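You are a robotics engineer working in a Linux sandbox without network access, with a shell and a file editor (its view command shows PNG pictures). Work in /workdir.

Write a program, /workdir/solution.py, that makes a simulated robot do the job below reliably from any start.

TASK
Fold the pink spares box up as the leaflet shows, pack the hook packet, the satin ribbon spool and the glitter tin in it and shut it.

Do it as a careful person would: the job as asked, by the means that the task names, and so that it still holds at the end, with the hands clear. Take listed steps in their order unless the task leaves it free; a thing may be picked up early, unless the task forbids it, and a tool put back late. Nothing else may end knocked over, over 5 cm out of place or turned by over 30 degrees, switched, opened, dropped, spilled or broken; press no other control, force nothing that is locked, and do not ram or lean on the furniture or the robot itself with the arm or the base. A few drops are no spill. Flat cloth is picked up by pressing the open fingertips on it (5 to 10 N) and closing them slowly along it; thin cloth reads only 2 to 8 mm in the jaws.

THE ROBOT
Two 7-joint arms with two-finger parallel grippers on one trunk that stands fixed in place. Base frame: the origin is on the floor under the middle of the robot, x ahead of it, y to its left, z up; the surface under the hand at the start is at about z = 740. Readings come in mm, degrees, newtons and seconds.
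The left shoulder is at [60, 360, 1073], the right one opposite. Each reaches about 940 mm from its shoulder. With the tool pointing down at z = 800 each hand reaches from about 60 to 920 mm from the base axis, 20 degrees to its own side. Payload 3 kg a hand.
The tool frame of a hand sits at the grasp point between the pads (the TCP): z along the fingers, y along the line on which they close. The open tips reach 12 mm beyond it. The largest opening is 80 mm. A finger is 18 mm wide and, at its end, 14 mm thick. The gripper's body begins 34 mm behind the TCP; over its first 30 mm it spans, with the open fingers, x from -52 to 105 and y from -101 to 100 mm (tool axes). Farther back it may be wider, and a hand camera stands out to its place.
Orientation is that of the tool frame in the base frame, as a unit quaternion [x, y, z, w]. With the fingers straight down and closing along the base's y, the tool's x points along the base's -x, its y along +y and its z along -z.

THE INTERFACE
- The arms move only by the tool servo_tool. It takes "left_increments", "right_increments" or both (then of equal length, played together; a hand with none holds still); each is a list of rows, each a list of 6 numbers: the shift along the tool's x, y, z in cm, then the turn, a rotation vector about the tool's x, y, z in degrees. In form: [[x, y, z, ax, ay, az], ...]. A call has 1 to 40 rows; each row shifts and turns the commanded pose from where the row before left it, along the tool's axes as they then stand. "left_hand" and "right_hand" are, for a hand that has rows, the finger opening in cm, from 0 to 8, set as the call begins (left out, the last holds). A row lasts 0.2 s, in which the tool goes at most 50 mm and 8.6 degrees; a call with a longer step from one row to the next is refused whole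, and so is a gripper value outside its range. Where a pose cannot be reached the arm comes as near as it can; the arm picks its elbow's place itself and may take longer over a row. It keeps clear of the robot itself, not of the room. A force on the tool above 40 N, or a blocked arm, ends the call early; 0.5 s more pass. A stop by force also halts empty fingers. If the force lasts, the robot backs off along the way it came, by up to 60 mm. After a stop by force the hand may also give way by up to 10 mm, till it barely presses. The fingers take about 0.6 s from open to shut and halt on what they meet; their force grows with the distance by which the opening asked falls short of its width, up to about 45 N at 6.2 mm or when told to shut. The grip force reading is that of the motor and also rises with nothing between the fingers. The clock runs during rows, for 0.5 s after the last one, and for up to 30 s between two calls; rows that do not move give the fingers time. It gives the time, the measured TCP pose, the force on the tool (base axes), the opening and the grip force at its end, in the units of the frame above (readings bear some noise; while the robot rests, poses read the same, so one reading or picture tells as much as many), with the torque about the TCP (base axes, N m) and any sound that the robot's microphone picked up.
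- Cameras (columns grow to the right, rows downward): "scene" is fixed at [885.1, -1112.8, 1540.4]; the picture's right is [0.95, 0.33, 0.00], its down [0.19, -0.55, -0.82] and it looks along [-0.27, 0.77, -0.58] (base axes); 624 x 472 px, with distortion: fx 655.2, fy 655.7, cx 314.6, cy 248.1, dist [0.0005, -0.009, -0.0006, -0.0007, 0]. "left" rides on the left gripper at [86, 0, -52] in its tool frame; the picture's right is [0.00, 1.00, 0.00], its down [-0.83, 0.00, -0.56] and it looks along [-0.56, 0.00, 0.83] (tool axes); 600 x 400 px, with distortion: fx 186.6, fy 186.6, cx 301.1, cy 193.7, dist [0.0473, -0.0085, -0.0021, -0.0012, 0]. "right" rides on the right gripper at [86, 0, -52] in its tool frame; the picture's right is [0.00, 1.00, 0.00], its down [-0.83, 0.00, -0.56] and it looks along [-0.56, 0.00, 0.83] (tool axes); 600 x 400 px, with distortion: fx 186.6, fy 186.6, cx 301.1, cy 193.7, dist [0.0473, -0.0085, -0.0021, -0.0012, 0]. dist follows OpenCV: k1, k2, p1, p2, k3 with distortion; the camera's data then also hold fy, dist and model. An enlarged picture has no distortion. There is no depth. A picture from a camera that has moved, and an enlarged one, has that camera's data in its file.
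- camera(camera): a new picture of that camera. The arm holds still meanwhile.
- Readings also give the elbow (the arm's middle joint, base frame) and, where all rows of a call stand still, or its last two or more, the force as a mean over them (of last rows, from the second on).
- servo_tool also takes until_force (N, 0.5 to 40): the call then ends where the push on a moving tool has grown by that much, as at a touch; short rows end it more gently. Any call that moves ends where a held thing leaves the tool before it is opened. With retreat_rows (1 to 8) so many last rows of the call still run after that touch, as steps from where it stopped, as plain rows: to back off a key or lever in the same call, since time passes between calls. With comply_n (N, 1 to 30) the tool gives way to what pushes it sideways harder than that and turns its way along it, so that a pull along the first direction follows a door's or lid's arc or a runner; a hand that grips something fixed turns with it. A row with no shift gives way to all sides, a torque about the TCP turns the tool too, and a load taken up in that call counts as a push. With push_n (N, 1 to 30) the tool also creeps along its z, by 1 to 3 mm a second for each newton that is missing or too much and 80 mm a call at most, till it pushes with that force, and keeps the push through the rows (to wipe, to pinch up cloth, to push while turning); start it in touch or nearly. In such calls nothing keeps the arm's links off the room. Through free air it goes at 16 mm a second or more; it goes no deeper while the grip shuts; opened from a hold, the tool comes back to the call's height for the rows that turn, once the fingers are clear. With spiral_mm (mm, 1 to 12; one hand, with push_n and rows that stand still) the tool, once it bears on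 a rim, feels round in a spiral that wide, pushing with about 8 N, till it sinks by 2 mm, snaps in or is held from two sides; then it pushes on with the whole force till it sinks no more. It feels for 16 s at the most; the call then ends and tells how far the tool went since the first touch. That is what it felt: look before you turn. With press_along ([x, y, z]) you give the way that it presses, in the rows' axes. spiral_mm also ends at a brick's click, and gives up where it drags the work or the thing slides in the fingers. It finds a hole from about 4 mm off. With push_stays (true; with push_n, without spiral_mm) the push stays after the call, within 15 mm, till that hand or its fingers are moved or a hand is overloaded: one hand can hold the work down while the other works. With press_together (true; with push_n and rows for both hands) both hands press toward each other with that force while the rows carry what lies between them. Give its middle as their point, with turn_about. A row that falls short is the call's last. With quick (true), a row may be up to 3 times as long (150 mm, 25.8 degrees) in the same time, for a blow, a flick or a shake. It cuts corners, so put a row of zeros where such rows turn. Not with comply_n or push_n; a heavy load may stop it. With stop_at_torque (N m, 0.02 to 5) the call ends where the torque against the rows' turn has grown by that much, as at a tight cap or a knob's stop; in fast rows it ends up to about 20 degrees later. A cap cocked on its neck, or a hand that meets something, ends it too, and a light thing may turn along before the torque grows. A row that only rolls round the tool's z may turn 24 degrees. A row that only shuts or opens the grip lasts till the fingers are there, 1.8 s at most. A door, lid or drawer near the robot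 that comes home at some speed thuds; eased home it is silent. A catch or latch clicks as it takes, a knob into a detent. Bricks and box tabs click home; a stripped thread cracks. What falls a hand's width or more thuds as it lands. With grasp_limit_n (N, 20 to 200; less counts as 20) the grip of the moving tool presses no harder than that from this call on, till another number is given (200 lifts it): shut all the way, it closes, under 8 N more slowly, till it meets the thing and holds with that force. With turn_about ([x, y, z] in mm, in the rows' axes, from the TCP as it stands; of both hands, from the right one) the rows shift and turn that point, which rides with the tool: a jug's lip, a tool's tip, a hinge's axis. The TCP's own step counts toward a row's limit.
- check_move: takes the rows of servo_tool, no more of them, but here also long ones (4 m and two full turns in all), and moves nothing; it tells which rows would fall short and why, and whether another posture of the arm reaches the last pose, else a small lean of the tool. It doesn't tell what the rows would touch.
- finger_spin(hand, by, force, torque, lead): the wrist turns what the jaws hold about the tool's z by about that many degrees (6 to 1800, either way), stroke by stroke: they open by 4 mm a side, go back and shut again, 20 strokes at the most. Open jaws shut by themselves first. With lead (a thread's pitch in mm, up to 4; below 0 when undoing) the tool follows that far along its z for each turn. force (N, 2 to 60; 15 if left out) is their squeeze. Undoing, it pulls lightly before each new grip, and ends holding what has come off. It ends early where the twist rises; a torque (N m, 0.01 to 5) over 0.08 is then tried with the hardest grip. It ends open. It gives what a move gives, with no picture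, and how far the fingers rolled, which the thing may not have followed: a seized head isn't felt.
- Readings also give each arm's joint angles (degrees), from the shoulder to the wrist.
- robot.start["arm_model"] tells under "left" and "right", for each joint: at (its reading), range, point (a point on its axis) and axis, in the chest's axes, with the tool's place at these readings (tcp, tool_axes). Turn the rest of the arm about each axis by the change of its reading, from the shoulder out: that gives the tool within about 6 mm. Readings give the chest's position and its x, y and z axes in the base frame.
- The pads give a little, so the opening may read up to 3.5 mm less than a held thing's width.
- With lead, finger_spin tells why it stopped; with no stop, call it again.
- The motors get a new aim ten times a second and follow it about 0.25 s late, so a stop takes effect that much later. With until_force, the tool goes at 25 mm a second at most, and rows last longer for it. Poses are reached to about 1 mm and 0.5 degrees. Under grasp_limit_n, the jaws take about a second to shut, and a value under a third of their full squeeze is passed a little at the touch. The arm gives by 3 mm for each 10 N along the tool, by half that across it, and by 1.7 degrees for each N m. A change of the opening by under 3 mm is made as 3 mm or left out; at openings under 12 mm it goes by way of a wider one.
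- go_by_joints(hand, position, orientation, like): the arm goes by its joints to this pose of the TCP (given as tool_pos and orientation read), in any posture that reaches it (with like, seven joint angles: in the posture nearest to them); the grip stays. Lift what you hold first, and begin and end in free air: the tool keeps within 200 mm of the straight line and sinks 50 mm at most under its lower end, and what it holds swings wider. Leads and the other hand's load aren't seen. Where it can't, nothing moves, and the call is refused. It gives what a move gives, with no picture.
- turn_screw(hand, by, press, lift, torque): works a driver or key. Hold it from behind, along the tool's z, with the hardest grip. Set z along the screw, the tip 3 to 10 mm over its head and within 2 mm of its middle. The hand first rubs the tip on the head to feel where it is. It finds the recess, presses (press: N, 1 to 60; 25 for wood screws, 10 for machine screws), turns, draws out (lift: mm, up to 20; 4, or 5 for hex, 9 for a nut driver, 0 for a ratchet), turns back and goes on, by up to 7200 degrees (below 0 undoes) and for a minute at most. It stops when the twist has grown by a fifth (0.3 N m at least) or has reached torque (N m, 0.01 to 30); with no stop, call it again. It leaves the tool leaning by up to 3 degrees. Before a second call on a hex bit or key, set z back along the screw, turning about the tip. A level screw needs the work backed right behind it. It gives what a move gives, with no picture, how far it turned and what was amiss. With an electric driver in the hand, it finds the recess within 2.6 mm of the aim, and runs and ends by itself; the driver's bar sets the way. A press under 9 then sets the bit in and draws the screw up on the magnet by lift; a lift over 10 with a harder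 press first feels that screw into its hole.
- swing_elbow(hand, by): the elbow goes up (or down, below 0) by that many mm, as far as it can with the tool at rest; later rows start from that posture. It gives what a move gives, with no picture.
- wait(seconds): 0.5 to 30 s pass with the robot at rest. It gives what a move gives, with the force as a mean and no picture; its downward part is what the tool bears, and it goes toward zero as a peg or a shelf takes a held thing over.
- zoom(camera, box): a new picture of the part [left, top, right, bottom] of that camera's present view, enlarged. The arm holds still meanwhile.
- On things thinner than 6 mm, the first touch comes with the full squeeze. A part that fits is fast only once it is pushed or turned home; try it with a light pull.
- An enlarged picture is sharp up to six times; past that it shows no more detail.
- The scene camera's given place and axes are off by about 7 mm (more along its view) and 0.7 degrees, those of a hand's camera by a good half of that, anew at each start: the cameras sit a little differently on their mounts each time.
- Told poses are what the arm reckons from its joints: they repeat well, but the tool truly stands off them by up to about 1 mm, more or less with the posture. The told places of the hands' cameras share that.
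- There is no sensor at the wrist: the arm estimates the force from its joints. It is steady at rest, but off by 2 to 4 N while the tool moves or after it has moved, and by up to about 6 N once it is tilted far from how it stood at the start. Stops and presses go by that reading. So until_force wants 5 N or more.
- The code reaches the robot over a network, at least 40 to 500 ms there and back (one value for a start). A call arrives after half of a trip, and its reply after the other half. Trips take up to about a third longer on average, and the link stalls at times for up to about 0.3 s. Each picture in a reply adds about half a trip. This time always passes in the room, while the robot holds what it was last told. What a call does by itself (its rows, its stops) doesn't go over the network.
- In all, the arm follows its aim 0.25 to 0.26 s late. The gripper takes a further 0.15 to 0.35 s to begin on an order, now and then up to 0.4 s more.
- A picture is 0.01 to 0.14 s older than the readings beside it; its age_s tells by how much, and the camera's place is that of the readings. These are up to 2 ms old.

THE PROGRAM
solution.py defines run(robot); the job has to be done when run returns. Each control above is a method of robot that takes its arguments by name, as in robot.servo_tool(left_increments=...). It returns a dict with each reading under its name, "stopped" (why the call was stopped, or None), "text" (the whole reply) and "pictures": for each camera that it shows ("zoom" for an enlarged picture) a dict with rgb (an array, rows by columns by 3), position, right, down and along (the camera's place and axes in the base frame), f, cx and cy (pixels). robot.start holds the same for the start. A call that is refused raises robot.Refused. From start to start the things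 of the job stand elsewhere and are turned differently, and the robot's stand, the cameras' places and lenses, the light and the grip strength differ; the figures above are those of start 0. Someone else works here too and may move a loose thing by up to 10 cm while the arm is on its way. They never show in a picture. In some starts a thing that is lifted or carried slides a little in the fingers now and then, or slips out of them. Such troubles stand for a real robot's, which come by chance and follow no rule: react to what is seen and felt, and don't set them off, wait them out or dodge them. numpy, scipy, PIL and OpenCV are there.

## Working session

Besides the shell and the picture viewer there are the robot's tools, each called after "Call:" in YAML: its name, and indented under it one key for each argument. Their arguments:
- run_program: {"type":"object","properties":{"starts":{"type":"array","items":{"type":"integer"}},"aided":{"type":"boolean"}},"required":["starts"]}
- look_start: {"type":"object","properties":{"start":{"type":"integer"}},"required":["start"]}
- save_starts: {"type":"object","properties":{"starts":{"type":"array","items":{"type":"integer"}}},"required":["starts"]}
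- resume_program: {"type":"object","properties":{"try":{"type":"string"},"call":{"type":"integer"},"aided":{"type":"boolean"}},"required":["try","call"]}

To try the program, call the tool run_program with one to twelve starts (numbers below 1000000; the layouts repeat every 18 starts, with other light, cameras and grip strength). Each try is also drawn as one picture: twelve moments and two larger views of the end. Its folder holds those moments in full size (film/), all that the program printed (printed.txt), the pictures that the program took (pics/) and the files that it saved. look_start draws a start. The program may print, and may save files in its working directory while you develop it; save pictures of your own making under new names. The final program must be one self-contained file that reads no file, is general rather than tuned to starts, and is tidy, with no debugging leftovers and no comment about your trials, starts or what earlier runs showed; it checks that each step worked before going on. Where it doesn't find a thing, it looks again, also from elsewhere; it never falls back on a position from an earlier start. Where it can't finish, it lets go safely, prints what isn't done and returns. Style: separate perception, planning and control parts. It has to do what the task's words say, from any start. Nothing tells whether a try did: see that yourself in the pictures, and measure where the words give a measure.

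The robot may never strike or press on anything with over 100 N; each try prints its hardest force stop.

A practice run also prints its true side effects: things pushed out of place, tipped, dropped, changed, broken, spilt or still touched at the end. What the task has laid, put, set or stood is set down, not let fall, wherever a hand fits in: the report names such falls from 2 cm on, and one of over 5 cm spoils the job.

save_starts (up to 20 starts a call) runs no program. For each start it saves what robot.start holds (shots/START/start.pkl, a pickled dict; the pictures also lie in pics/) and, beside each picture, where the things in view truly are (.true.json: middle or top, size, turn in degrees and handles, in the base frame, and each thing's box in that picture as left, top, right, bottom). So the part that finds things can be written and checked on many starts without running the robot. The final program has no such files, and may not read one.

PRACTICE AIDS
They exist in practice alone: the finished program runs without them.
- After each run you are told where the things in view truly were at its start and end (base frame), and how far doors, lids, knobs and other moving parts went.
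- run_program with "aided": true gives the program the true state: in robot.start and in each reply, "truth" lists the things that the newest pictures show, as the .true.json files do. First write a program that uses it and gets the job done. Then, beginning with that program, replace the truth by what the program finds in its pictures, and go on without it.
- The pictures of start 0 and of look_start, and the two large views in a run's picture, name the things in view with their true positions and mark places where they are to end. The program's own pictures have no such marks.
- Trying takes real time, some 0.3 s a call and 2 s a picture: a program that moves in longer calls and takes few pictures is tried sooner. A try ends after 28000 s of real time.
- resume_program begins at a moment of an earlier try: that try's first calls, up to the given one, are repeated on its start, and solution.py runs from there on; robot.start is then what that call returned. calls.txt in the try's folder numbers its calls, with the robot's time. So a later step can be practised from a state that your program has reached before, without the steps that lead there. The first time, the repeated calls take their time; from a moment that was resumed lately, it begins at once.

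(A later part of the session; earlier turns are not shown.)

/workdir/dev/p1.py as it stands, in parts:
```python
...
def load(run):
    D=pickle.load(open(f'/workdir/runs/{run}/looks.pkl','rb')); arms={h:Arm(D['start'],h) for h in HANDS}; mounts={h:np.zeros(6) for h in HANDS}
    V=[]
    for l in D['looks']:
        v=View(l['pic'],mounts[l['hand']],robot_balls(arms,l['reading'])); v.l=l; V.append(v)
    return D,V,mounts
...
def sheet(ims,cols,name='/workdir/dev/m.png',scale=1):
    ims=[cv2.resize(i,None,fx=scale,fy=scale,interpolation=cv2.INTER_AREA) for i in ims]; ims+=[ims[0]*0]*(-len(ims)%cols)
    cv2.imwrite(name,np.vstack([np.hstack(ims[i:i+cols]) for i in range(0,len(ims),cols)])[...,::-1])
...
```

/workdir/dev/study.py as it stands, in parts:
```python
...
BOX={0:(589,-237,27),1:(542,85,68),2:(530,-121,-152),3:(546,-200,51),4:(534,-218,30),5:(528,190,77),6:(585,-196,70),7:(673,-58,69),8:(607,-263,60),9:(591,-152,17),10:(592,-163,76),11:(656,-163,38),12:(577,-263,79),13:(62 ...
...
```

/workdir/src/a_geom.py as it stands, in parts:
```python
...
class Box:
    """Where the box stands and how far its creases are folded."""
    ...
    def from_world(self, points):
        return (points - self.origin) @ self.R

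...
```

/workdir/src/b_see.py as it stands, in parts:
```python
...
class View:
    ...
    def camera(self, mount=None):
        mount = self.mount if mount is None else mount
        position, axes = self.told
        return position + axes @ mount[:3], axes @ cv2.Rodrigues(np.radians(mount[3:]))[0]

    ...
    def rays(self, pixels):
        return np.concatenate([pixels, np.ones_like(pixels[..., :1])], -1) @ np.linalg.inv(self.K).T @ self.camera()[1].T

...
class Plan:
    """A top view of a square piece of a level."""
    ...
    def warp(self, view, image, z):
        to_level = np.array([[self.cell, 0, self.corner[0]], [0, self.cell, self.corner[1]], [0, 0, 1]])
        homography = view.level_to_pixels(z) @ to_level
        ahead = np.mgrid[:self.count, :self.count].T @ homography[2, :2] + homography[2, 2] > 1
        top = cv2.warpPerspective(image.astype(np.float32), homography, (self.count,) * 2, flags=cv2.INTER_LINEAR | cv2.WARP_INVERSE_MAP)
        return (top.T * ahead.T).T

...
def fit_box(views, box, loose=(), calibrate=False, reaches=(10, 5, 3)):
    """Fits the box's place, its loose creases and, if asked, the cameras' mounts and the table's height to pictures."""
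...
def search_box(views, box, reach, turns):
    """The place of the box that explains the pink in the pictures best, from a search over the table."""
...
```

```bash
cd /workdir; cat src/d_ctrl.py dev/steps.py dev/dbg.py | cut -c1-400; cat mk.sh
```

```text
# ======================================================================== control

GIVE = vec(0.15, 0.15, 0.3)     # how far the tool yields to a force along its axes, in mm/N


def row(a, b):
    """The servo row that leads from one pose to another."""
    turn = Rotation.from_matrix(a[1].T @ b[1]).as_rotvec(degrees=True)
    return np.concatenate([a[1].T @ (b[0] - a[0]) / 10, turn]).tolist()


class Hands:
    """Moves the arms and keeps their latest readings."""

    def __init__(self, robot, planner):
        self.robot, self.planner = robot, planner
        self.reading = dict(robot.start)
        self.aim = {hand: self.pose(hand) for hand in HANDS}
        self.holding = None

    def note(self, reply):
        self.reading.update(reply)
        return reply

    def pose(self, hand):
        return (np.array(self.reading[hand + '_tool_pos'], float),
                Rotation.from_quat(self.reading[hand + '_orientation']).as_matrix())

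    def joints(self, hand):
        return np.array(self.reading[hand + '_joint angles'], float)

    def force(self, hand):
        return np.array(self.reading[hand + '_ft_force'], float)

    def wait(self, seconds):
        self.note(self.robot.wait(seconds=seconds))

    def servo(self, hand, poses, opening=None, step=36, turn=8, **options):
        """Takes a hand through poses (base frame). Tells whether it got to the last one."""
        path = [self.aim[hand]]
        for pose in poses:
            path += between(path[-1], pose, step, turn)
        if opening is not None:
            options[hand + '_hand'] = opening / 10
        done, jolts = 0, 0
        while done < len(path) - 1:
            part = [self.aim[hand]] + path[done + 1:done + 41]
            options[hand + '_increments'] = [row(a, b) for a, b in zip(part, part[1:])]
            reply = self.note(self.robot.servo_tool(**options))
            if reply['stopped'] or any('out of reach' in name for name in reply):
                self.aim[hand] = self.pose(hand)
                jolts += 1
                self.press_again(other(hand))
                if 'limit' not in (reply['stopped'] or '') or jolts > 1:
                    return False
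                nearest = np.argmin([np.linalg.norm(p - self.aim[hand][0]) for p, _ in part])
                path = [self.aim[hand]] + between(self.aim[hand], part[nearest], step, turn) + path[done + nearest + 1:]
                done = 0
            else:
                done += len(part) - 1
                self.aim[hand] = part[-1]
        return True

    def travel(self, hand, q, box):
        for stop in self.planner.route(hand, self.joints(hand), q, self.joints(other(hand)), box)[0]:
            if not self.go(hand, stop):
                return False
        return True

    def bring(self, choice, box):
        """Takes a hand to the start of its stroke, after parking the other one if that is idle and in the way."""
        hand, idle = choice.hand, other(choice.hand)
        if self.holding is None and self.planner.in_the_way(choice, self.joints(hand), self.joints(idle)):
            self.travel(idle, self.planner.park(self.joints(idle)), box)
        return self.travel(hand, choice.postures[0], box)

    def go(self, hand, q):
        """Takes an arm to a posture. The servo does not steer the elbow, so that is set on the way if need be."""
        arm = self.planner.arms[hand]
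        poses, reached = arm.trip(self.joints(hand), q)
        if np.abs(reached - q).max() > 14:
            for share in (0.6, 0.3, 0.0):
                waypoint = q + (1 - share) * (self.planner.park(q) - q) * vec(1, 1, 0, 1, 0, 1, 0)
                if self.go_by_joints(hand, waypoint):
                    break
            poses, reached = arm.trip(self.joints(hand), q)
        return self.servo(hand, poses, step=60, turn=16, quick=True) or self.go_by_joints(hand, q)

    def go_by_joints(self, hand, q):
        p, R, _, _ = self.planner.arms[hand].forward(q[None])
        try:
            reply = self.note(self.robot.go_by_joints(hand=hand, position=p[0].tolist(), like=q.tolist(),
                                                      orientation=Rotation.from_matrix(R[0]).as_quat().tolist()))
        except self.robot.Refused:
            return False
        self.aim[hand] = self.pose(hand) if reply['stopped'] else (p[0], R[0])
        return True

    def follow(self, hand, box, legs):
        """Plays the legs of a stroke. What a push feels of the card shifts the box for the legs after it."""
        for leg in legs:
            options = dict(leg.options)
            dwell, push, press, release, _ = (options.pop(name, None) for name in ('dwell', 'push', 'press', 'release', 'hold'))
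            if release:
                self.let_go()
            if push is not None:
                push = box.R @ push
                options.update(push_n=float(np.linalg.norm(push)), press_along=(self.aim[hand][1].T @ unit(push)).tolist())
            if not self.servo(hand, [box.place(k) for k in leg.keys], leg.opening, **options):
                return False
            if push is not None:
                box.origin = box.origin + self.crept(hand, push)
            if press is not None:
                self.press(hand, box.R @ press, rows=22)
            if dwell:
                self.wait(dwell)
        return True

    def crept(self, hand, force):
        """How far a push has taken the hand along its force. The aim is put right by that."""
        p, R = self.aim[hand]
        give = R @ (GIVE * (R.T @ force))
        shift = unit(force) * (unit(force) @ (self.pose(hand)[0] + give - p))
        self.aim[hand] = p + shift, R
        return shift

    def press(self, hand, force, rows, shift=0.0, **options):
        p, R = self.aim[hand]
        self.aim[hand] = p + shift, R
        options[hand + '_increments'] = [row((p, R), self.aim[hand])] + [[0] * 6] * (rows - 1)
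        self.note(self.robot.servo_tool(push_n=float(np.linalg.norm(force)), press_along=(R.T @ unit(force)).tolist(), **options))
        self.crept(hand, force)

    def hold(self, box, choice):
        """Presses the box on the table and leaves the push standing."""
        self.follow(choice.hand, box, choice.legs)
        self.holding, self.foothold = choice, self.pose(choice.hand)[0]
        self.press_again(choice.hand)

    def press_again(self, hand):
        """Renews the push of a holding hand. The arm yields sideways under it, and that is taken back."""
        if self.holding is not None and self.holding.hand == hand:
            force = self.holding.legs[0].options['hold']
            self.press(hand, -force * Z, rows=4)
            drift = self.foothold - self.pose(hand)[0] + GIVE[0] * self.force(hand)
            self.press(hand, -force * Z, rows=3, shift=np.clip(drift, -6, 6) * vec(1, 1, 0), push_stays=True)

    def let_go(self):
        if self.holding is not None:
            hand, self.holding = self.holding.hand, None
            p, R = self.aim[hand]
            self.servo(hand, [(p + height * Z - gap * R[:, 2], R) for height, gap in ((5, 0), (16, 0), (16, 16), (16, HOVER - 14))])
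            self.aim[hand] = self.pose(hand)
L7=(0,12,-12,24,-24,36,-36); L5=(0,18,-18,34,-34); H8=range(0,360,45)
def holds(name,phase):
    s=np.sign(PANELS[name].hinge[0])
    if name.startswith('side'): return hold_ways([(-s*x,0) for x in((35,52) if phase==1 else (10,30,50))],(60,90,120,240,270,300),L7,56)
    if name.startswith('back ear'): return RIM+hold_ways([(-s*x,y) for x,y in((0,215),(50,215),(60,195))],H8,L5,50)
    if name.startswith('wing') and phase==1: return hold_ways([(-s*x,190) for x in(30,45)]+[(-s*x,150) for x in(15,35)],range(0,360,30),L7,50)
    if name.startswith('wing'): return hold_ways([(-s*x,y) for x in(15,40) for y in(140,165,190)],H8,L5,50)
    if name=='flap' and phase==2: return hold_ways([(x,y) for x in(-30,0,30) for y in(133,143)],H8,(0,12,-12,22,-22,32,-32),50)
    if name=='flap': return hold_ways([(x,y) for x in(-45,0,45) for y in(150,175)],H8,L5,50)
BASE=hold_ways([(x,104) for x in(-52,0,52)],(90,270),(0,10,-10))
LID=hold_ways([(x,160) for x in(-25,0,25)],(0,180),(0,15,-15))
RIM=hold_ways([(x,-62) for x in(-25,0,25)],(0,180),(0,15,-15,28,-28),60,54.5)
RIM2=hold_ways([(x,-62) for x in(-66,-33,0,33,66)],H8,(0,18,-18,34,-34,45,-45),0,54.5,20)
CORNER=hold_ways([(x,-71) for x in(-82,82)],range(0,360,15),(35,-35,45,-45),0,54.5,20)
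def lock(L,w):
    H=L.H; S=L.spy; h=w.hand; box=L.box(); p,R=H.aim[h]
    H.servo(h,[(p,R)]*4,8); down=0
    for i in range(10):
        down+=np.clip((35-H.force(h)[2])/3.5,0,6)
        H.servo(h,[(p-down*Z,leaned(R,box.R@Y,min(i,4)))]*(2 if i<3 else 8))
        S.say('lock',i,round(down,1),box.from_world(H.pose(h)[0]),(box.R.T@H.force(h)).round(),H.reading.get('heard'))
        if 'click' in H.reading['text']: break
    H.servo(h,[(p-(down-5)*Z,R)],34); H.aim[h]=H.pose(h)
    H.servo(h,[(p+10*Z,R),(p+110*Z,R)])
def sides(L):
    A=lambda: dict(L.box().angles)
    for t in '+-': L.do('prise side'+t,prise_ways('side'+t,A(),(0,30,-30),65,11),holds('side'+t,1))
    for t in '-+': L.do('over side'+t,overfold_ways('side'+t,A(),(0,25,-25),140,26),holds('side'+t,2))
def front(L):
    A=lambda: dict(L.box().angles)
    for t in '-+': L.do('front ear'+t,ear_ways('front ear'+t,A()),LID+BASE)
    L.do('inner',prise_ways('inner',A(),(0,),138,12,4),BASE)
    L.do('lift',lift_front_ways(A()),BASE)
    lock(L,L.do('roll',roll_front_ways(A()),BASE))
def drag(L,shift):
    L.H.let_go(); box=L.box(); w=L.P.alone(box,drag_ways(box.angles,shift,0)); L.spy.say('drag',w.cost,w.hand); L.bring(box,[w]); L.run(w); L.moved=(*box.to_world(shift)[:2],box.yaw)
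def backears(L):
    A=lambda: dict(L.box().angles)
    for t in '-+': L.do('back ear'+t,ear_ways('back ear'+t,A()),holds('back ear'+t,1))
def lidparts(L):
    A=lambda: dict(L.box().angles)
    for n in ('wing+','wing-','flap'): L.do('prise '+n,prise_ways(n,A(),(0,40,-40) if n=='flap' else (0,),13),holds(n,1)); L.look(n)
    for n in ('flap','wing+','wing-'): L.do('over '+n,overfold_ways(n,A(),(0,35,-35) if n=='flap' else (0,),172,18),holds(n,2)); L.look(n)
def back(L):
    A=lambda: dict(L.box().angles)
    L.do('lift back',lift_back_ways(A()),RIM2,shots=(2,),at=(0,60,80),half=170); L.look('back')

# ---- development helpers
np.set_printoptions(precision=1,suppress=True,linewidth=220)
NAMES={'left side':'side-','right side':'side+','left front ear':'front ear-','right front ear':'front ear+','left back ear':'back ear-','right back ear':'back ear+','front wall':'front','wall top':'top','inner wall':'inner','back wall':'back','lid':'lid','lid flap':'flap','left lid wing':'wing-','right lid wing':'wing+'}
class Spy:
    """wraps robot: logs calls, keeps the truth"""
    def __init__(s,robot): s.last={}; s.fresh={}; s.r=robot; s.start=robot.start; s.Refused=robot.Refused; s.T={}; s.n=0; s.take(robot.start); s.scene=robot.start.get('pictures',{}).get('scene')
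    def take(s,r):
        s.last={**s.last,**r}; tr=r.get('truth')
        if tr:
            things=tr['things'] if isinstance(tr,dict) and 'things' in tr else tr
            if isinstance(things,dict): things=[t for v in things.values() for t in (v['things'] if isinstance(v,dict) else v)]
            s.fresh={}
            for t in things:
                n=t['name'].replace('pink spares box ',''); s.T[NAMES.get(n,n)]=t; s.fresh[NAMES.get(n,n)]=t
    def angles(s,fresh=True): return {k:t['now'] for k,t in (s.fresh if fresh else s.T).items() if 'now' in t}
    def ang(s): return ' '.join(f'{k.replace("front ear","fe").replace("back ear","be")}={v:.0f}' for k,v in sorted(s.angles().items()) if abs(v)>1) if hasattr(s,'fresh') else ''
    def box(s):
        t=s.T['pink spares box']; b=Box(*t['centre'][:2],t['yaw'],s.angles(False))
        A=[];B=[]
        for n,(R,tt) in panel_frames(b.angles).items():
            if n in s.fresh and n in('side+','side-','front','back','lid','flap','top','inner') and 'pink spares box' in s.fresh and (PANELS[n].parent=='base' or PANELS[n].parent in s.fresh): A.append((R@PANELS[n].hinge+tt)[:2]); B.append(s.fresh[n]['pivot'][:2])
        if len(A)>=2:
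            A=np.array(A+[[0,0]]);B=np.array(B+[t['centre'][:2]]); a=A-A.mean(0); c=B-B.mean(0)
            yaw=np.degrees(np.arctan2((a[:,0]*c[:,1]-a[:,1]*c[:,0]).sum(),(a*c).sum())); o=B.mean(0)-rot(Z,yaw)[:2,:2]@A.mean(0)
            b=Box(*o,yaw,b.angles)
        return b
    def __getattr__(s,name):
        f=getattr(s.r,name)
        def call(**k):
            s.n+=1
            try: r=f(**k)
            except s.Refused as e:
                print(s.n,name,'REFUSED',e,file=open('log.txt','a')); raise
            s.take(r)
            if name=='camera' and k['camera']=='scene': s.scene=r['pictures']['scene']
            if name not in('camera','zoom','check_move'):
                h=k.get('hand') or ('left' if 'left_increments' in k else 'right')
                extra=[e for e in r['text'].split('chest axes')[-1].split('\n')[1:] if e and not e.startswith(('stops so far','truth'))]
                bx=s.T.get('pink spares box',{})
                print(s.n,f"{r['time']:.0f}s",name[:5],h[0],len(k.get(h+'_increments',[])),np.array(r[h+'_tool_pos']),'F',np.array(r[h+'_ft_force']).round(),'w',r[h+'_grip_width'],(r['stopped'] or '')[:170],*([r['left_joint angles'],r['right_joint angles']] if r['stopped'] else []),*[e[:150] for e in extra if e[:20]!=(r['stopped'] or '')[:20]],*[kk[:8]+':'+str(v)[:120] for kk,v in r.items() if 'ou
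            return r
        return call
    def say(s,*a): print('#',*a,file=open('log.txt','a'))
    def shot(s,P,half=150):
        if s.scene is None: s.camera(camera='scene')
        p=s.scene; d=np.asarray(P)-p['position']; z=d@p['along']; u=p['f']*(d@p['right'])/z+p['cx']; v=p['f']*(d@p['down'])/z+p['cy']; k=half*p['f']/z
        H,W=p['rgb'].shape[:2]; u=np.clip(u,k*1.3,W-k*1.3); v=np.clip(v,k,H-k)
        return s.zoom(camera='scene',box=[int(u-k*1.3),int(v-k),int(u+k*1.3),int(v+k)])
def why(P,box,ch):
    arm=P.arms[ch.hand]; keys=[(i,k) for i,l in enumerate(ch.legs) for k in l.keys]; B=arm.balls(ch.postures)
    out=[]
    for (i,k),b,q in zip(keys,B,ch.postures):
        loc=box.from_world(b[:len(HAND_RADII)]); d=distance_to_card(loc,k.angles or box.angles)-HAND_RADII
        out.append((d.min(),i,d.argmin(),loc[d.argmin()].round(),{n:round(v) for n,v in (k.angles or {}).items() if n in('front','top','back','lid')}))
    m=min(out,key=lambda o:o[0]); miss=np.linalg.norm(arm.forward(ch.postures)[0]-box.to_world(np.array([k.p for _,k in keys])),axis=1).max()
    return f'card {m[0]:.0f} leg {m[1]} ball {m[2]} at {m[3]} {m[4]} table {(B[...,2]-ARM_RADII).min()-740:.0f} margin {arm.margin(ch.postures).min():.0f} room {P.room_gap(B[None])[0]:.0f} miss {miss:.0f}'
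class Lab:
    def __init__(s,robot,n=1):
        import pickle
        s.spy=Spy(robot); st=dict(robot.start)
        if 'arm_model' not in st: st={**st,**MODEL}
        s.P=Planner(st); s.H=Hands(s.spy,s.P); s.angles={}
        t=s.spy.T.get('box leaflet') or {'centre':[590,434,873],'yaw':0}
        s.P.obstacles=leaflet_blocks(vec(*t['centre'][:2],TABLE_Z)-96*heading(t['yaw']+90),t['yaw'])
    def box(s):
        b=s.spy.box()
        if 'FAKE' in globals() and hasattr(s,'moved'): b=Box(*s.moved)
        b.angles={**s.angles,**({} if 'FAKE' in globals() else s.spy.angles())}; s.angles=b.angles; return b
    def look(s,n):
        if 'FAKE' in globals(): s.angles[n]=s.angles[n]*0.55 if s.angles[n]>1 else 22; return
        for i in range(3):
            if n in s.spy.fresh: break
            if i==0: s.H.wait(.5)
            else: s.spy.camera(camera=HANDS[i-1])
        s.box(); s.spy.say('==',n,s.angles.get(n),n in s.spy.fresh)
    def bring(s,box,goals):
        for g in goals:
            s.H.bring(g,box)
            if g is not goals[-1]: s.H.hold(box,g)
    def setup(s,name,works,holds):
        box=s.box(); H=s.H; c,w,h,gap=s.P.pair(box,works,holds,H.holding)
        s.spy.say(name,f'cost {c:.1f} gap {gap:.0f}',w.hand,f'{w.cost:.1f} {h.cost:.1f}','hold',h.legs[0].keys[-1].p,h.legs[0].keys[-1].R[:,0],why(s.P,box,w) if w.cost>5 else '')
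        if H.holding is not None and h.legs is H.holding.legs and h.hand==H.holding.hand: s.bring(box,[w])
        else: H.let_go(); s.bring(box,[h,w])
        return w
    def do(s,name,works,holds,shots=(),at=(0,0,30),half=130):
        w=s.setup(name,works,holds); s.run(w,shots,at,half); return w
    def run(s,w,shots=(),at=(0,0,30),half=130):
        box=s.box()
        for i,leg in enumerate(w.legs):
            if not s.H.follow(w.hand,box,[leg]): s.spy.say('LEG FAILED',i,s.spy.last['text'][-300:] if 'FAKE' not in globals() else ''); s.spy.shot(box.to_world(np.array(at,float)),half); raise SystemExit
            if 'FAKE' in globals():
                for n,v in (leg.keys[-1].angles or {}).items(): s.angles[n]=v
                if 'press' in leg.options: top={n:v for n,v in s.angles.items() if v>130}
                if i==len(w.legs)-1 and any('press' in l.options for l in w.legs): s.angles.update(top)
            if i in shots or i-len(w.legs) in shots: s.spy.shot(box.to_world(np.array(at,float)),half)
MODEL={'arm_model': {'left': {'at': [17.82, 6.24, 4.09, 116.64, -0.53, 57.13, 22.16], 'range': [[-164.0, 164.0], [-99.0, 99.0], [-164.0, 164.0], [6.0, 174.0], [-164.0, 164.0], [-33.0, 179.0], [-209.0, 119.0]], 'point': [[60.0, 360.0, 0.0], [60.0, 360.0, 0.0], [92.7, 349.5, 314.1], [168.8, 318.9, 305.2], [509.2, 181.0, 166.1], [509.2, 181.0, 166.1], [590.7, 147.8, 59.2]], 'axis': [[0.0, 0.0, -1.0],
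#!/bin/bash
cd /workdir; cat src/[a-d]_*.py dev/dbg.py dev/steps.py "$@" > solution.py; python3 -m py_compile solution.py
```

```bash
cd /workdir; cat dev/x16.py dev/study.py dev/fake.py | cut -c1-330; python3 - <<'E'
exec(open('/workdir/dev/p1.py').read().split("if __name__")[0])
D,V,M=load('057_start7')
print([(v.l['tag'],v.l['hand']) for v in V])
sheet([v.rgb.clip(0,255).astype(np.uint8) for v in [V[0],V[4],V[8],V[9],V[12],V[13]]],3,scale=1)
print({k:(np.round(t.get('centre',t.get('top',[0]))).tolist(),t.get('size')) for k,t in D['looks'][-1]['truth'].items() if 'now' not in t})
E
```

```text
def run(robot):
    import pickle
    L=Lab(robot); H=L.H; box=L.box(); out=[]
    def snap(h,tag,r=None):
        r=r or L.spy.camera(camera=h); H.note(r)
        out.append(dict(tag=tag,hand=h,pic=r['pictures'][h],reading={k:v for k,v in H.reading.items() if k not in('pictures','text','truth','arm_model')},truth=dict(L.spy.T)))
    for h in HANDS:
        p,R=H.pose(h); inward=-Y if h=='left' else Y
        snap(h,'stereo',robot.start)
        for d in (-45*X,-45*X+45*inward,45*inward+25*Z):
            H.servo(h,[(p+d,R)]); snap(h,'stereo')
    for h in HANDS:
        for a,lean,height in ((180,0,170),(90,15,200),(0,0,190),(270,20,150)):
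            c=L.P.alone(box,view_ways(vec(0,50,0),(a,a+20,a-20),height,lean),(h,)); L.spy.say(h,a,c.cost)
            if c.cost<FORBIDDEN and H.bring(c,box): snap(h,'calib')
    pickle.dump(dict(looks=out,start={k:v for k,v in robot.start.items()}),open('looks.pkl','wb'))
import sys,pickle,json,time,numpy as np
G=globals(); exec(''.join(open(f'/workdir/src/{f}').read() for f in('a_geom.py','c_plan.py','d_ctrl.py'))+open('/workdir/dev/dbg.py').read()+open('/workdir/dev/steps.py').read(),G)
BOX={0:(589,-237,27),1:(542,85,68),2:(530,-121,-152),3:(546,-200,51),4:(534,-218,30),5:(528,190,77),6:(585,-196,70),7:(673,-58,69),8:(607,-263,60),9:(591,-152,17),10:(592,-163,76),11:(656,-163,38),12:(577,-263,79),13:(622,-192,51),14:(461,-176,-146),15:(591,-201,70),16:(641,-159,38),17:(614,-117,25)}
LEAF={0:(763,119,-43),1:(590,434,0),2:(795,101,-45),3:(759,66,-45),4:(775,110,-45),5:(590,534,0),6:(850,80,-45),7:(865,190,-45),8:(815,10,-45),9:(860,170,-45),10:(865,31,-45),11:(865,172,-45),12:(805,17,-45),13:(865,102,-45),14:(816,8,-45),15:(850,60,-45),16:(880,170,-45),17:(865,172,-45)}
def planner(n):
    P=Planner(pickle.load(open(f'/workdir/shots/{n}/start.pkl','rb'))); x,y,a=LEAF[n]
    P.obstacles=leaflet_blocks(vec(x,y,TABLE_Z)-96*heading(a+90),a); return P
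TRAY={'side+':90,'side-':90,'front ear+':90,'front ear-':90,'front':90,'top':90,'inner':90}
"""kinematic stand-in for smoke tests: python3 dev/fake.py N"""
import sys,pickle,json,os,numpy as np
os.chdir('/tmp'); open('log.txt','w')
G={}; exec(compile(open(sys.argv[2] if len(sys.argv)>2 else '/workdir/solution.py').read(),'solution.py','exec'),G)
Rot=G['Rotation']
class Fake:
    class Refused(Exception): pass
    def __init__(s,n):
        s.start=pickle.load(open(f'/workdir/shots/{n}/start.pkl','rb')); s.start['truth']=json.load(open(f'/workdir/shots/{n}/pics/000_scene.true.json'))['things']
        s.A={h:G['Arm'](s.start,h) for h in('left','right')}; s.q={h:s.A[h].zero.copy() for h in s.A}; s.t=0; s.cmd={h:s.fk(h) for h in s.A}; s.w={h:80. for h in s.A}
    def fk(s,h): p,R,_,_=s.A[h].forward(s.q[h][None]); return p[0],R[0]
    def rep(s,**k):
        r={k:v for k,v in s.start.items() if k not in('pictures','arm_model')}; r.update(time=s.t,text='chest axes',**k)
        for h in s.A: p,R=s.fk(h); r.update({h+'_tool_pos':p.tolist(),h+'_orientation':Rot.from_matrix(R).as_quat().tolist(),h+'_joint angles':s.q[h].tolist(),h+'_grip_width':s.w[h]})
        return r
    def servo_tool(s,**k):
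        for h in s.A:
            rows=k.get(h+'_increments')
            if not rows: continue
            assert len(rows)<=40
            if h+'_hand' in k: s.w[h]=k[h+'_hand']*10
            for r in np.array(rows):
                assert np.linalg.norm(r[:3])<=5*(3 if k.get('quick') else 1) and np.linalg.norm(r[3:])<=8.6*(3 if k.get('quick') else 1),r
                p,R=s.cmd[h]; s.cmd[h]=(p+R@r[:3]*10,R@Rot.from_rotvec(r[3:],degrees=True).as_matrix())
                q,e=s.A[h].inverse(s.cmd[h][0][None],s.cmd[h][1][None],s.q[h][None],5); s.q[h]=q[0]; s.t+=.2
                if e[0]>2: print('out of reach',h,e,q); return s.rep(**{h+' hand out of reach':1})
        s.t+=.7; return s.rep()
    def go_by_joints(s,hand,position,orientation,like):
        s.t+=2+np.abs(np.array(like)-s.q[hand]).max()/50; s.q[hand]=np.array(like); s.cmd[hand]=s.fk(hand); return s.rep()
    def wait(s,seconds): s.t+=seconds; return s.rep()
    def camera(s,camera): return s.rep(pictures=s.start['pictures'])
    def zoom(s,camera,box): return s.rep(pictures={'zoom':s.start['pictures'][camera]})
G["FAKE"]=1; f=Fake(int(sys.argv[1])); G['run'](f); print('ok',round(f.t),'s'); print(''.join(l for l in open('log.txt') if l[0]=='#'))
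[('stereo', 'left'), ('stereo', 'left'), ('stereo', 'left'), ('stereo', 'left'), ('stereo', 'right'), ('stereo', 'right'), ('stereo', 'right'), ('stereo', 'right'), ('calib', 'left'), ('calib', 'left'), ('calib', 'left'), ('calib', 'left'), ('calib', 'right'), ('calib', 'right'), ('calib', 'right'), ('calib', 'right')]
{'pink spares box': ([673.0, -58.0, 741.0], [173.0, 133.0, 3.0]), 'hook packet': ([886.0, -188.0, 749.0], [60.0, 38.0, 18.0]), 'inside': ([671.0, -57.0, 743.0], [146.0, 96.0]), 'satin ribbon spool': ([686.0, 176.0, 749.0], [50.0, 50.0, 18.0]), 'glitter tin': ([856.0, 55.0, 749.0], [41.0, 41.0, 18.0]), 'box leaflet': ([936.0, 172.0, 873.0], [420.0, 193.0, 265.0])}
```

View /workdir/dev/m.png

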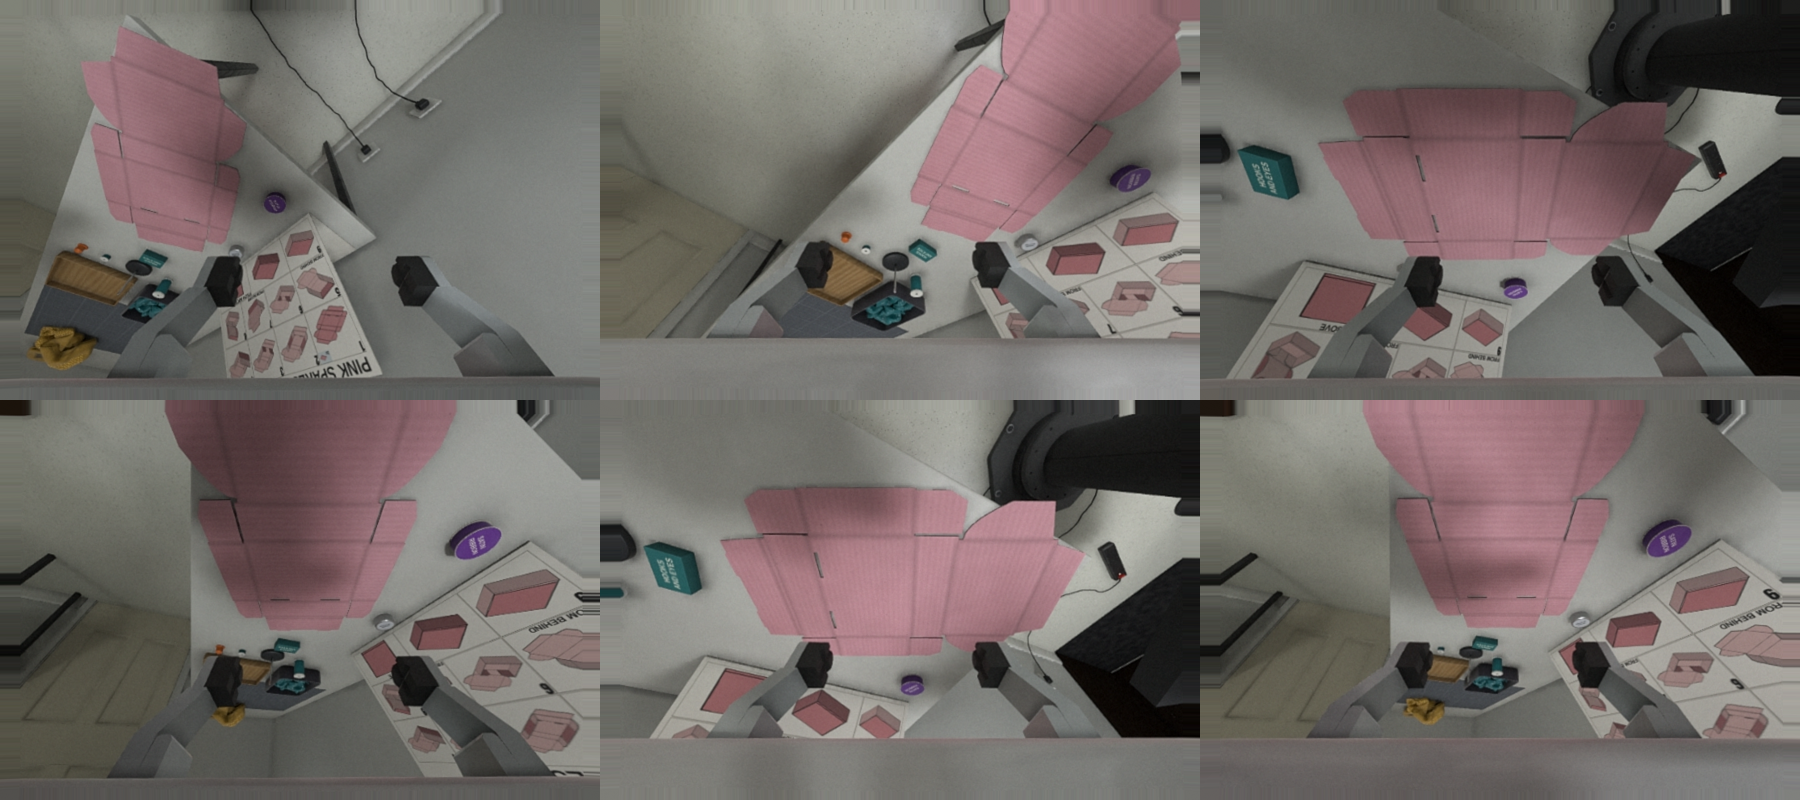

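View /workdir/dev/maps.png

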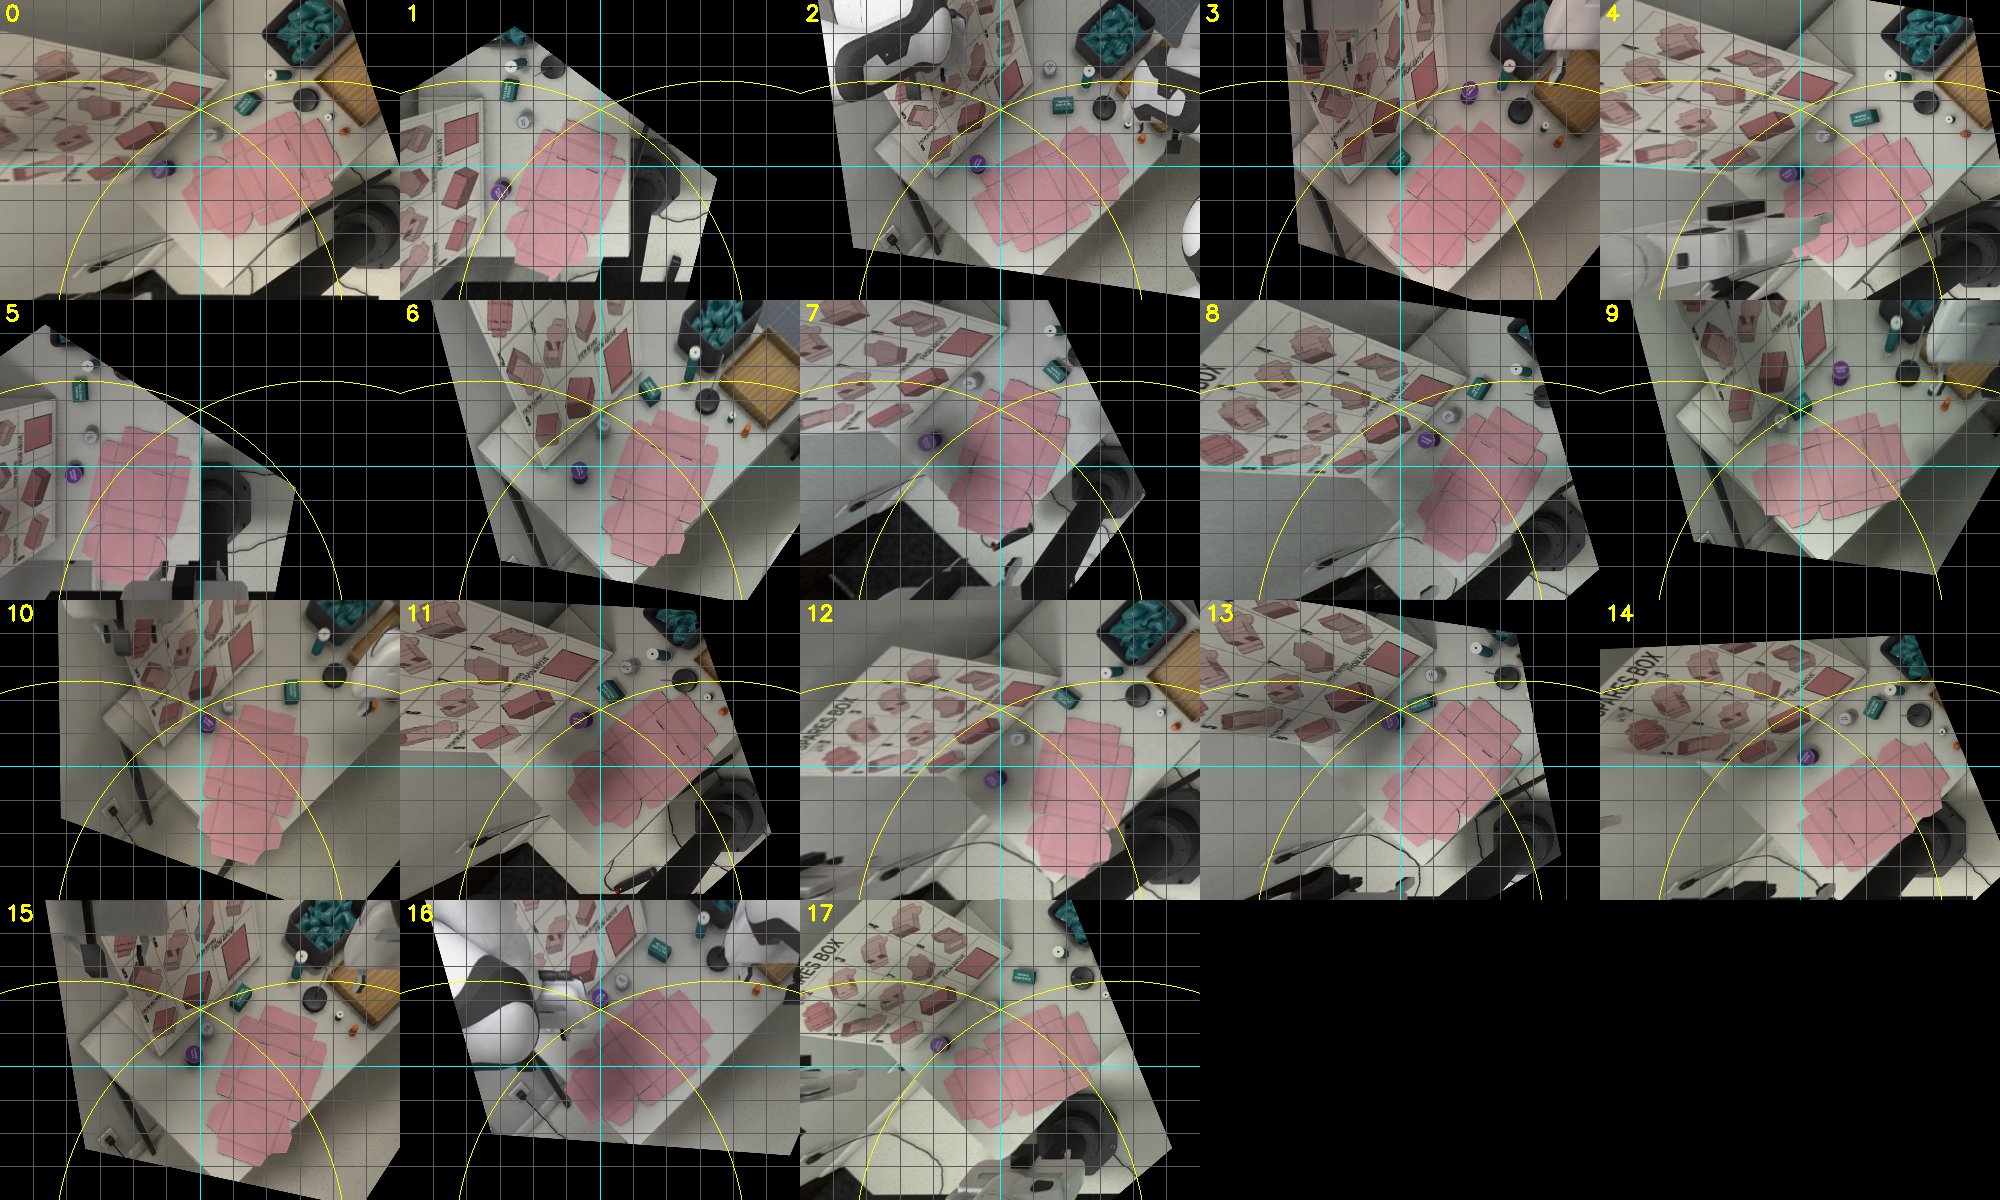

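```bash
cd /workdir; python3 - <<'E'
import json,numpy as np
exec(open('dev/study.py').read())
for n in range(18):
    T={}
    for c in('scene','left','right'):
        for t in json.load(open(f'shots/{n}/pics/000_{c}.true.json'))['things']: T[t['name']]=t
    b=Box(*BOX[n]); o=[]
    for k in('hook packet','satin ribbon spool','glitter tin'):
        o.append(f"{k[:4]} {np.round(T[k]['centre'][:2]).astype(int)} b{b.from_world(np.array(T[k]['centre'],float))[:2].round().astype(int)}" if k in T else k+' ??')
    print(n,BOX[n],*o,[k for k in T if not k.startswith('pink') and k not in('hook packet','satin ribbon spool','glitter tin','inside','box leaflet')])
E
```

```text
0 (589, -237, 27) hook [ 780 -160] b[205 -18] sati [588  87] b[146 289] glit [691 -58] b[172 113] []
1 (542, 85, 68) hook [822 257] b[ 264 -195] sati [524 282] b[176  90] glit [732 210] b[ 187 -129] []
2 (530, -121, -152) hook [ 796 -201] b[-197  196] sati [617  54] b[-159 -114] glit [ 904 -161] b[-311  211] ['orange reel cap', 'teal bobbin', 'reel holder']
3 (546, -200, 51) hook [607  -2] b[192  77] sati [ 805 -209] b[ 156 -207] glit [714 -92] b[190 -63] []
4 (534, -218, 30) hook [ 748 -220] b[ 184 -109] sati [588  -6] b[153 157] glit [ 697 -106] b[197  15] ['orange reel cap', 'teal bobbin']
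5 (528, 190, 77) hook [822 362] b[ 234 -248] sati [581 377] b[194 -10] glit [690 328] b[ 171 -127] []
6 (585, -196, 70) hook [ 818 -153] b[ 120 -204] sati [575  57] b[234  96] glit [711 -16] b[212 -57] ['orange reel cap', 'teal bobbin']
7 (673, -58, 69) hook [ 886 -188] b[ -45 -245] sati [686 176] b[223  72] glit [856  55] b[ 171 -130] []
8 (607, -263, 60) hook [ 849 -236] b[ 144 -196] sati [697 -89] b[196   9] glit [ 767 -152] b[176 -83] []
9 (591, -152, 17) hook [757  -5] b[202  92] sati [ 854 -123] b[260 -49] glit [707  52] b[171 161] []
10 (592, -163, 76) hook [ 810 -267] b[ -48 -237] sati [715 -19] b[169 -85] glit [766 -81] b[ 122 -149] []
11 (656, -163, 38) hook [830 -40] b[213 -10] sati [747  46] b[200 109] glit [901 -94] b[236 -96] []
12 (577, -263, 79) hook [ 820 -224] b[  85 -231] sati [582 -18] b[241  42] glit [704 -90] b[194 -92] []
13 (622, -192, 51) hook [785 -80] b[190 -56] sati [731   1] b[219  37] glit [ 866 -118] b[ 211 -143] []
14 (461, -176, -146) hook [ 780 -233] b[-233  226] sati [636 -33] b[-225  -21] glit [ 749 -149] b[-254  139] []
15 (591, -201, 70) hook [ 794 -109] b[ 156 -159] sati [623  26] b[224  48] glit [697 -12] b[214 -35] ['orange reel cap', 'teal bobbin', 'reel holder']
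16 (641, -159, 38) hook [ 920 -186] b[ 203 -193] sati [776  -9] b[199  35] glit [826 -74] b[198 -47] []
17 (614, -117, 25) hook [867 -83] b[244 -76] sati [664 166] b[165 235] glit [777  10] b[201  46] []
```

```bash
cd /workdir; cat > src/b_world.py <<'E'


# ======================================================================== perception: the room

def stereo_points(views):
    """Points of the room on which the first picture and the others of the same camera agree."""
    first, (position, axes) = views[0], views[0].camera()
    detail = [np.log(cv2.GaussianBlur(view.rgb, (0, 0), 0.8).clip(0) + 25) for view in views]
    nearness = np.linspace(1 / 1600, 1 / 150, 130)
    costs = np.empty((len(nearness),) + first.clear.shape, np.float32)
    for i, near in enumerate(nearness):
        total, count = 0, 0
        for view, image in zip(views[1:], detail[1:]):
            there, turned = view.camera()
            homography = view.K @ turned.T @ (axes + near * np.outer(position - there, Z)) @ np.linalg.inv(first.K)
            both = cv2.warpPerspective(np.dstack([image, view.clear.astype(np.float32)]), homography, first.size,
                                       flags=cv2.INTER_LINEAR | cv2.WARP_INVERSE_MAP)
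            difference = cv2.transform(both[..., :3] - detail[0], np.full((1, 3), 1 / 3))
            mean = cv2.blur(difference, (5, 5))
            seen = cv2.erode(both[..., 3], np.ones((5, 5))) > 0.99
            total, count = total + seen * (cv2.blur(difference ** 2, (5, 5)) - 0.9 * mean ** 2), count + seen
        costs[i] = np.where(count >= 2, total / np.maximum(count, 1), 1)
    best = costs.argmin(0).clip(1, len(nearness) - 2)
    before, least, after = (np.take_along_axis(costs, best[None] + k, 0)[0] for k in (-1, 0, 1))
    rival = np.where(np.abs(np.arange(len(nearness))[:, None, None] - best) > 4, costs, 1).min(0)
    sure = (rival > 3 * least + 4e-4) & (np.maximum(before, after) < 1) & (costs[0] < 1) & (cv2.erode(first.clear.astype(np.uint8), np.ones((5, 5))) > 0)
    step = best + 0.5 * (before - after) / np.maximum(before + after - 2 * least, 1e-9)
    rows, columns = np.nonzero(sure)
    depth = 1 / np.interp(step[sure], np.arange(len(nearness)), nearness)
    return position + first.rays(np.column_stack([columns, rows]).astype(float)) * depth[:, None]
E
cat > dev/p2.py <<'E'
exec(open('/workdir/dev/p1.py').read().split("if __name__")[0]); exec(open('/workdir/src/b_world.py').read())
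def top(P):
    im=np.full((450,600,3),40,np.uint8); P=P[np.argsort(P[:,2])]; h=P[:,2]-740
    u=((600-P[:,1])/2).astype(int); v=((1200-P[:,0])/2).astype(int); ok=(u>=0)&(u<600)&(v>=0)&(v<450)&(h>-12)
    col=cv2.applyColorMap(np.clip(np.sqrt(np.clip(h,0,None)/270)*255,0,255).astype(np.uint8)[:,None],cv2.COLORMAP_JET)[:,0,::-1].copy(); col[h<9]=(110,110,110)
    im[v[ok],u[ok]]=col[ok]; return im
def calibrated(n):
    D,V,M=load(f'057_start{n}')
    b=search_box([V[0],V[4]],Box(600,0,0),400,np.arange(0,360,5.)); b,_,e=fit_box(V,b,calibrate=True,reaches=(12,8,4,3,2.5)); return D,V,M,b
if __name__=='__main__':
  ims=[]
  for n in sys.argv[1:]:
    D,V,M,b=calibrated(n); t=time.time()
    P=[stereo_points(V[0:4]),stereo_points(V[4:8])]; print(n,[len(p) for p in P],time.time()-t,b.origin)
    pickle.dump(P,open(f'/tmp/P{n}.pkl','wb')); ims.append(top(np.vstack(P)))
  sheet(ims,3)
E
python3 dev/p2.py 0 1 2 7 11 13
```

```text
0 [22805, 16220] 4.831583499908447 [ 589.9 -237.1  741.2]
1 [21472, 20298] 4.76203179359436 [541.1  84.  740.2]
2 [21470, 14271] 4.589156866073608 [ 530.  -120.5  740.9]
7 [19534, 13572] 4.426922559738159 [673.4 -56.8 738.7]
11 [13692, 17998] 3.8075718879699707 [ 656.8 -161.7  742.1]
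13 [19684, 13680] 4.172468423843384 [ 622.2 -193.9  740. ]
```

View /workdir/dev/m.png

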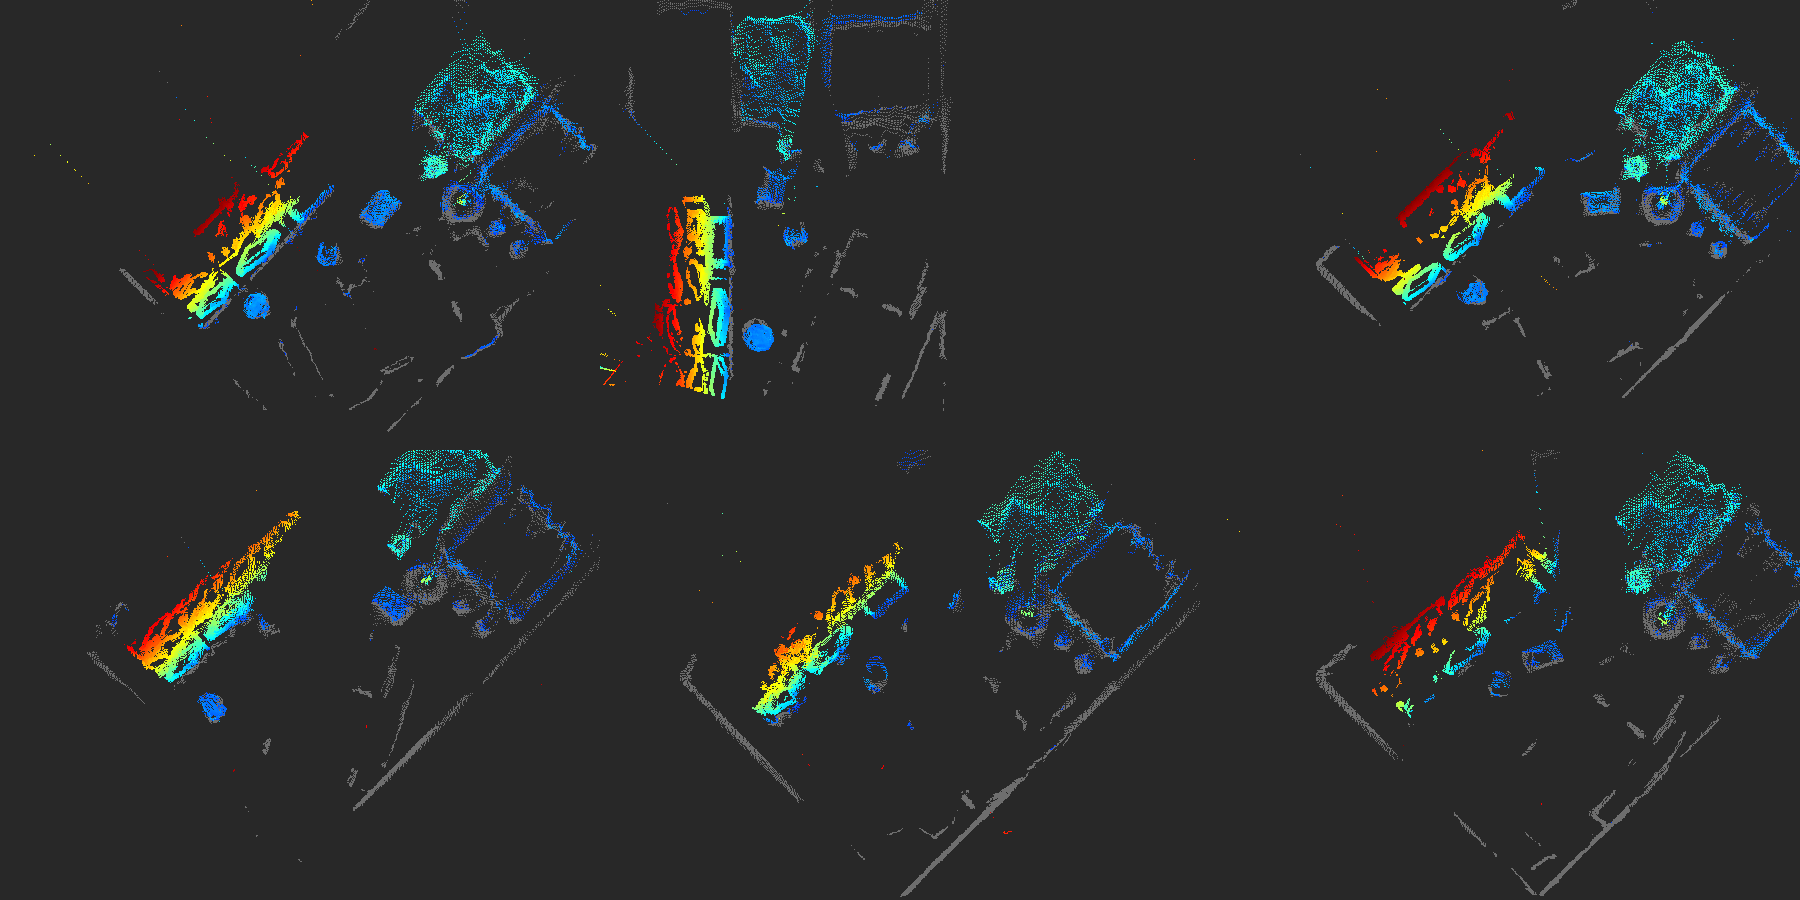

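```bash
cd /workdir; cat > /tmp/a.py <<'E'
exec(open('/workdir/dev/p2.py').read().split("if __name__=='__main__':\n  ims")[0])
rows=[]
for n in (0,1,2,7,11,13):
    D,V,M,b=calibrated(n); T=D['looks'][-1]['truth']; row=[]
    for k,vs in (('glitter tin',(0,2,4,6,8,10,11,12,14)),('hook packet',(0,6,10)),('satin ribbon spool',(0,6,10))):
        pl=Plan(np.array(T[k]['centre'],float),55,1.)
        row+=[pl.warp(V[min(i,len(V)-1)],V[min(i,len(V)-1)].rgb,b.origin[2]+18).clip(0,255).astype(np.uint8) for i in vs]
    rows+=row
sheet(rows,15,scale=1)
E
python3 /tmp/a.py
```

```text
(no output)
```

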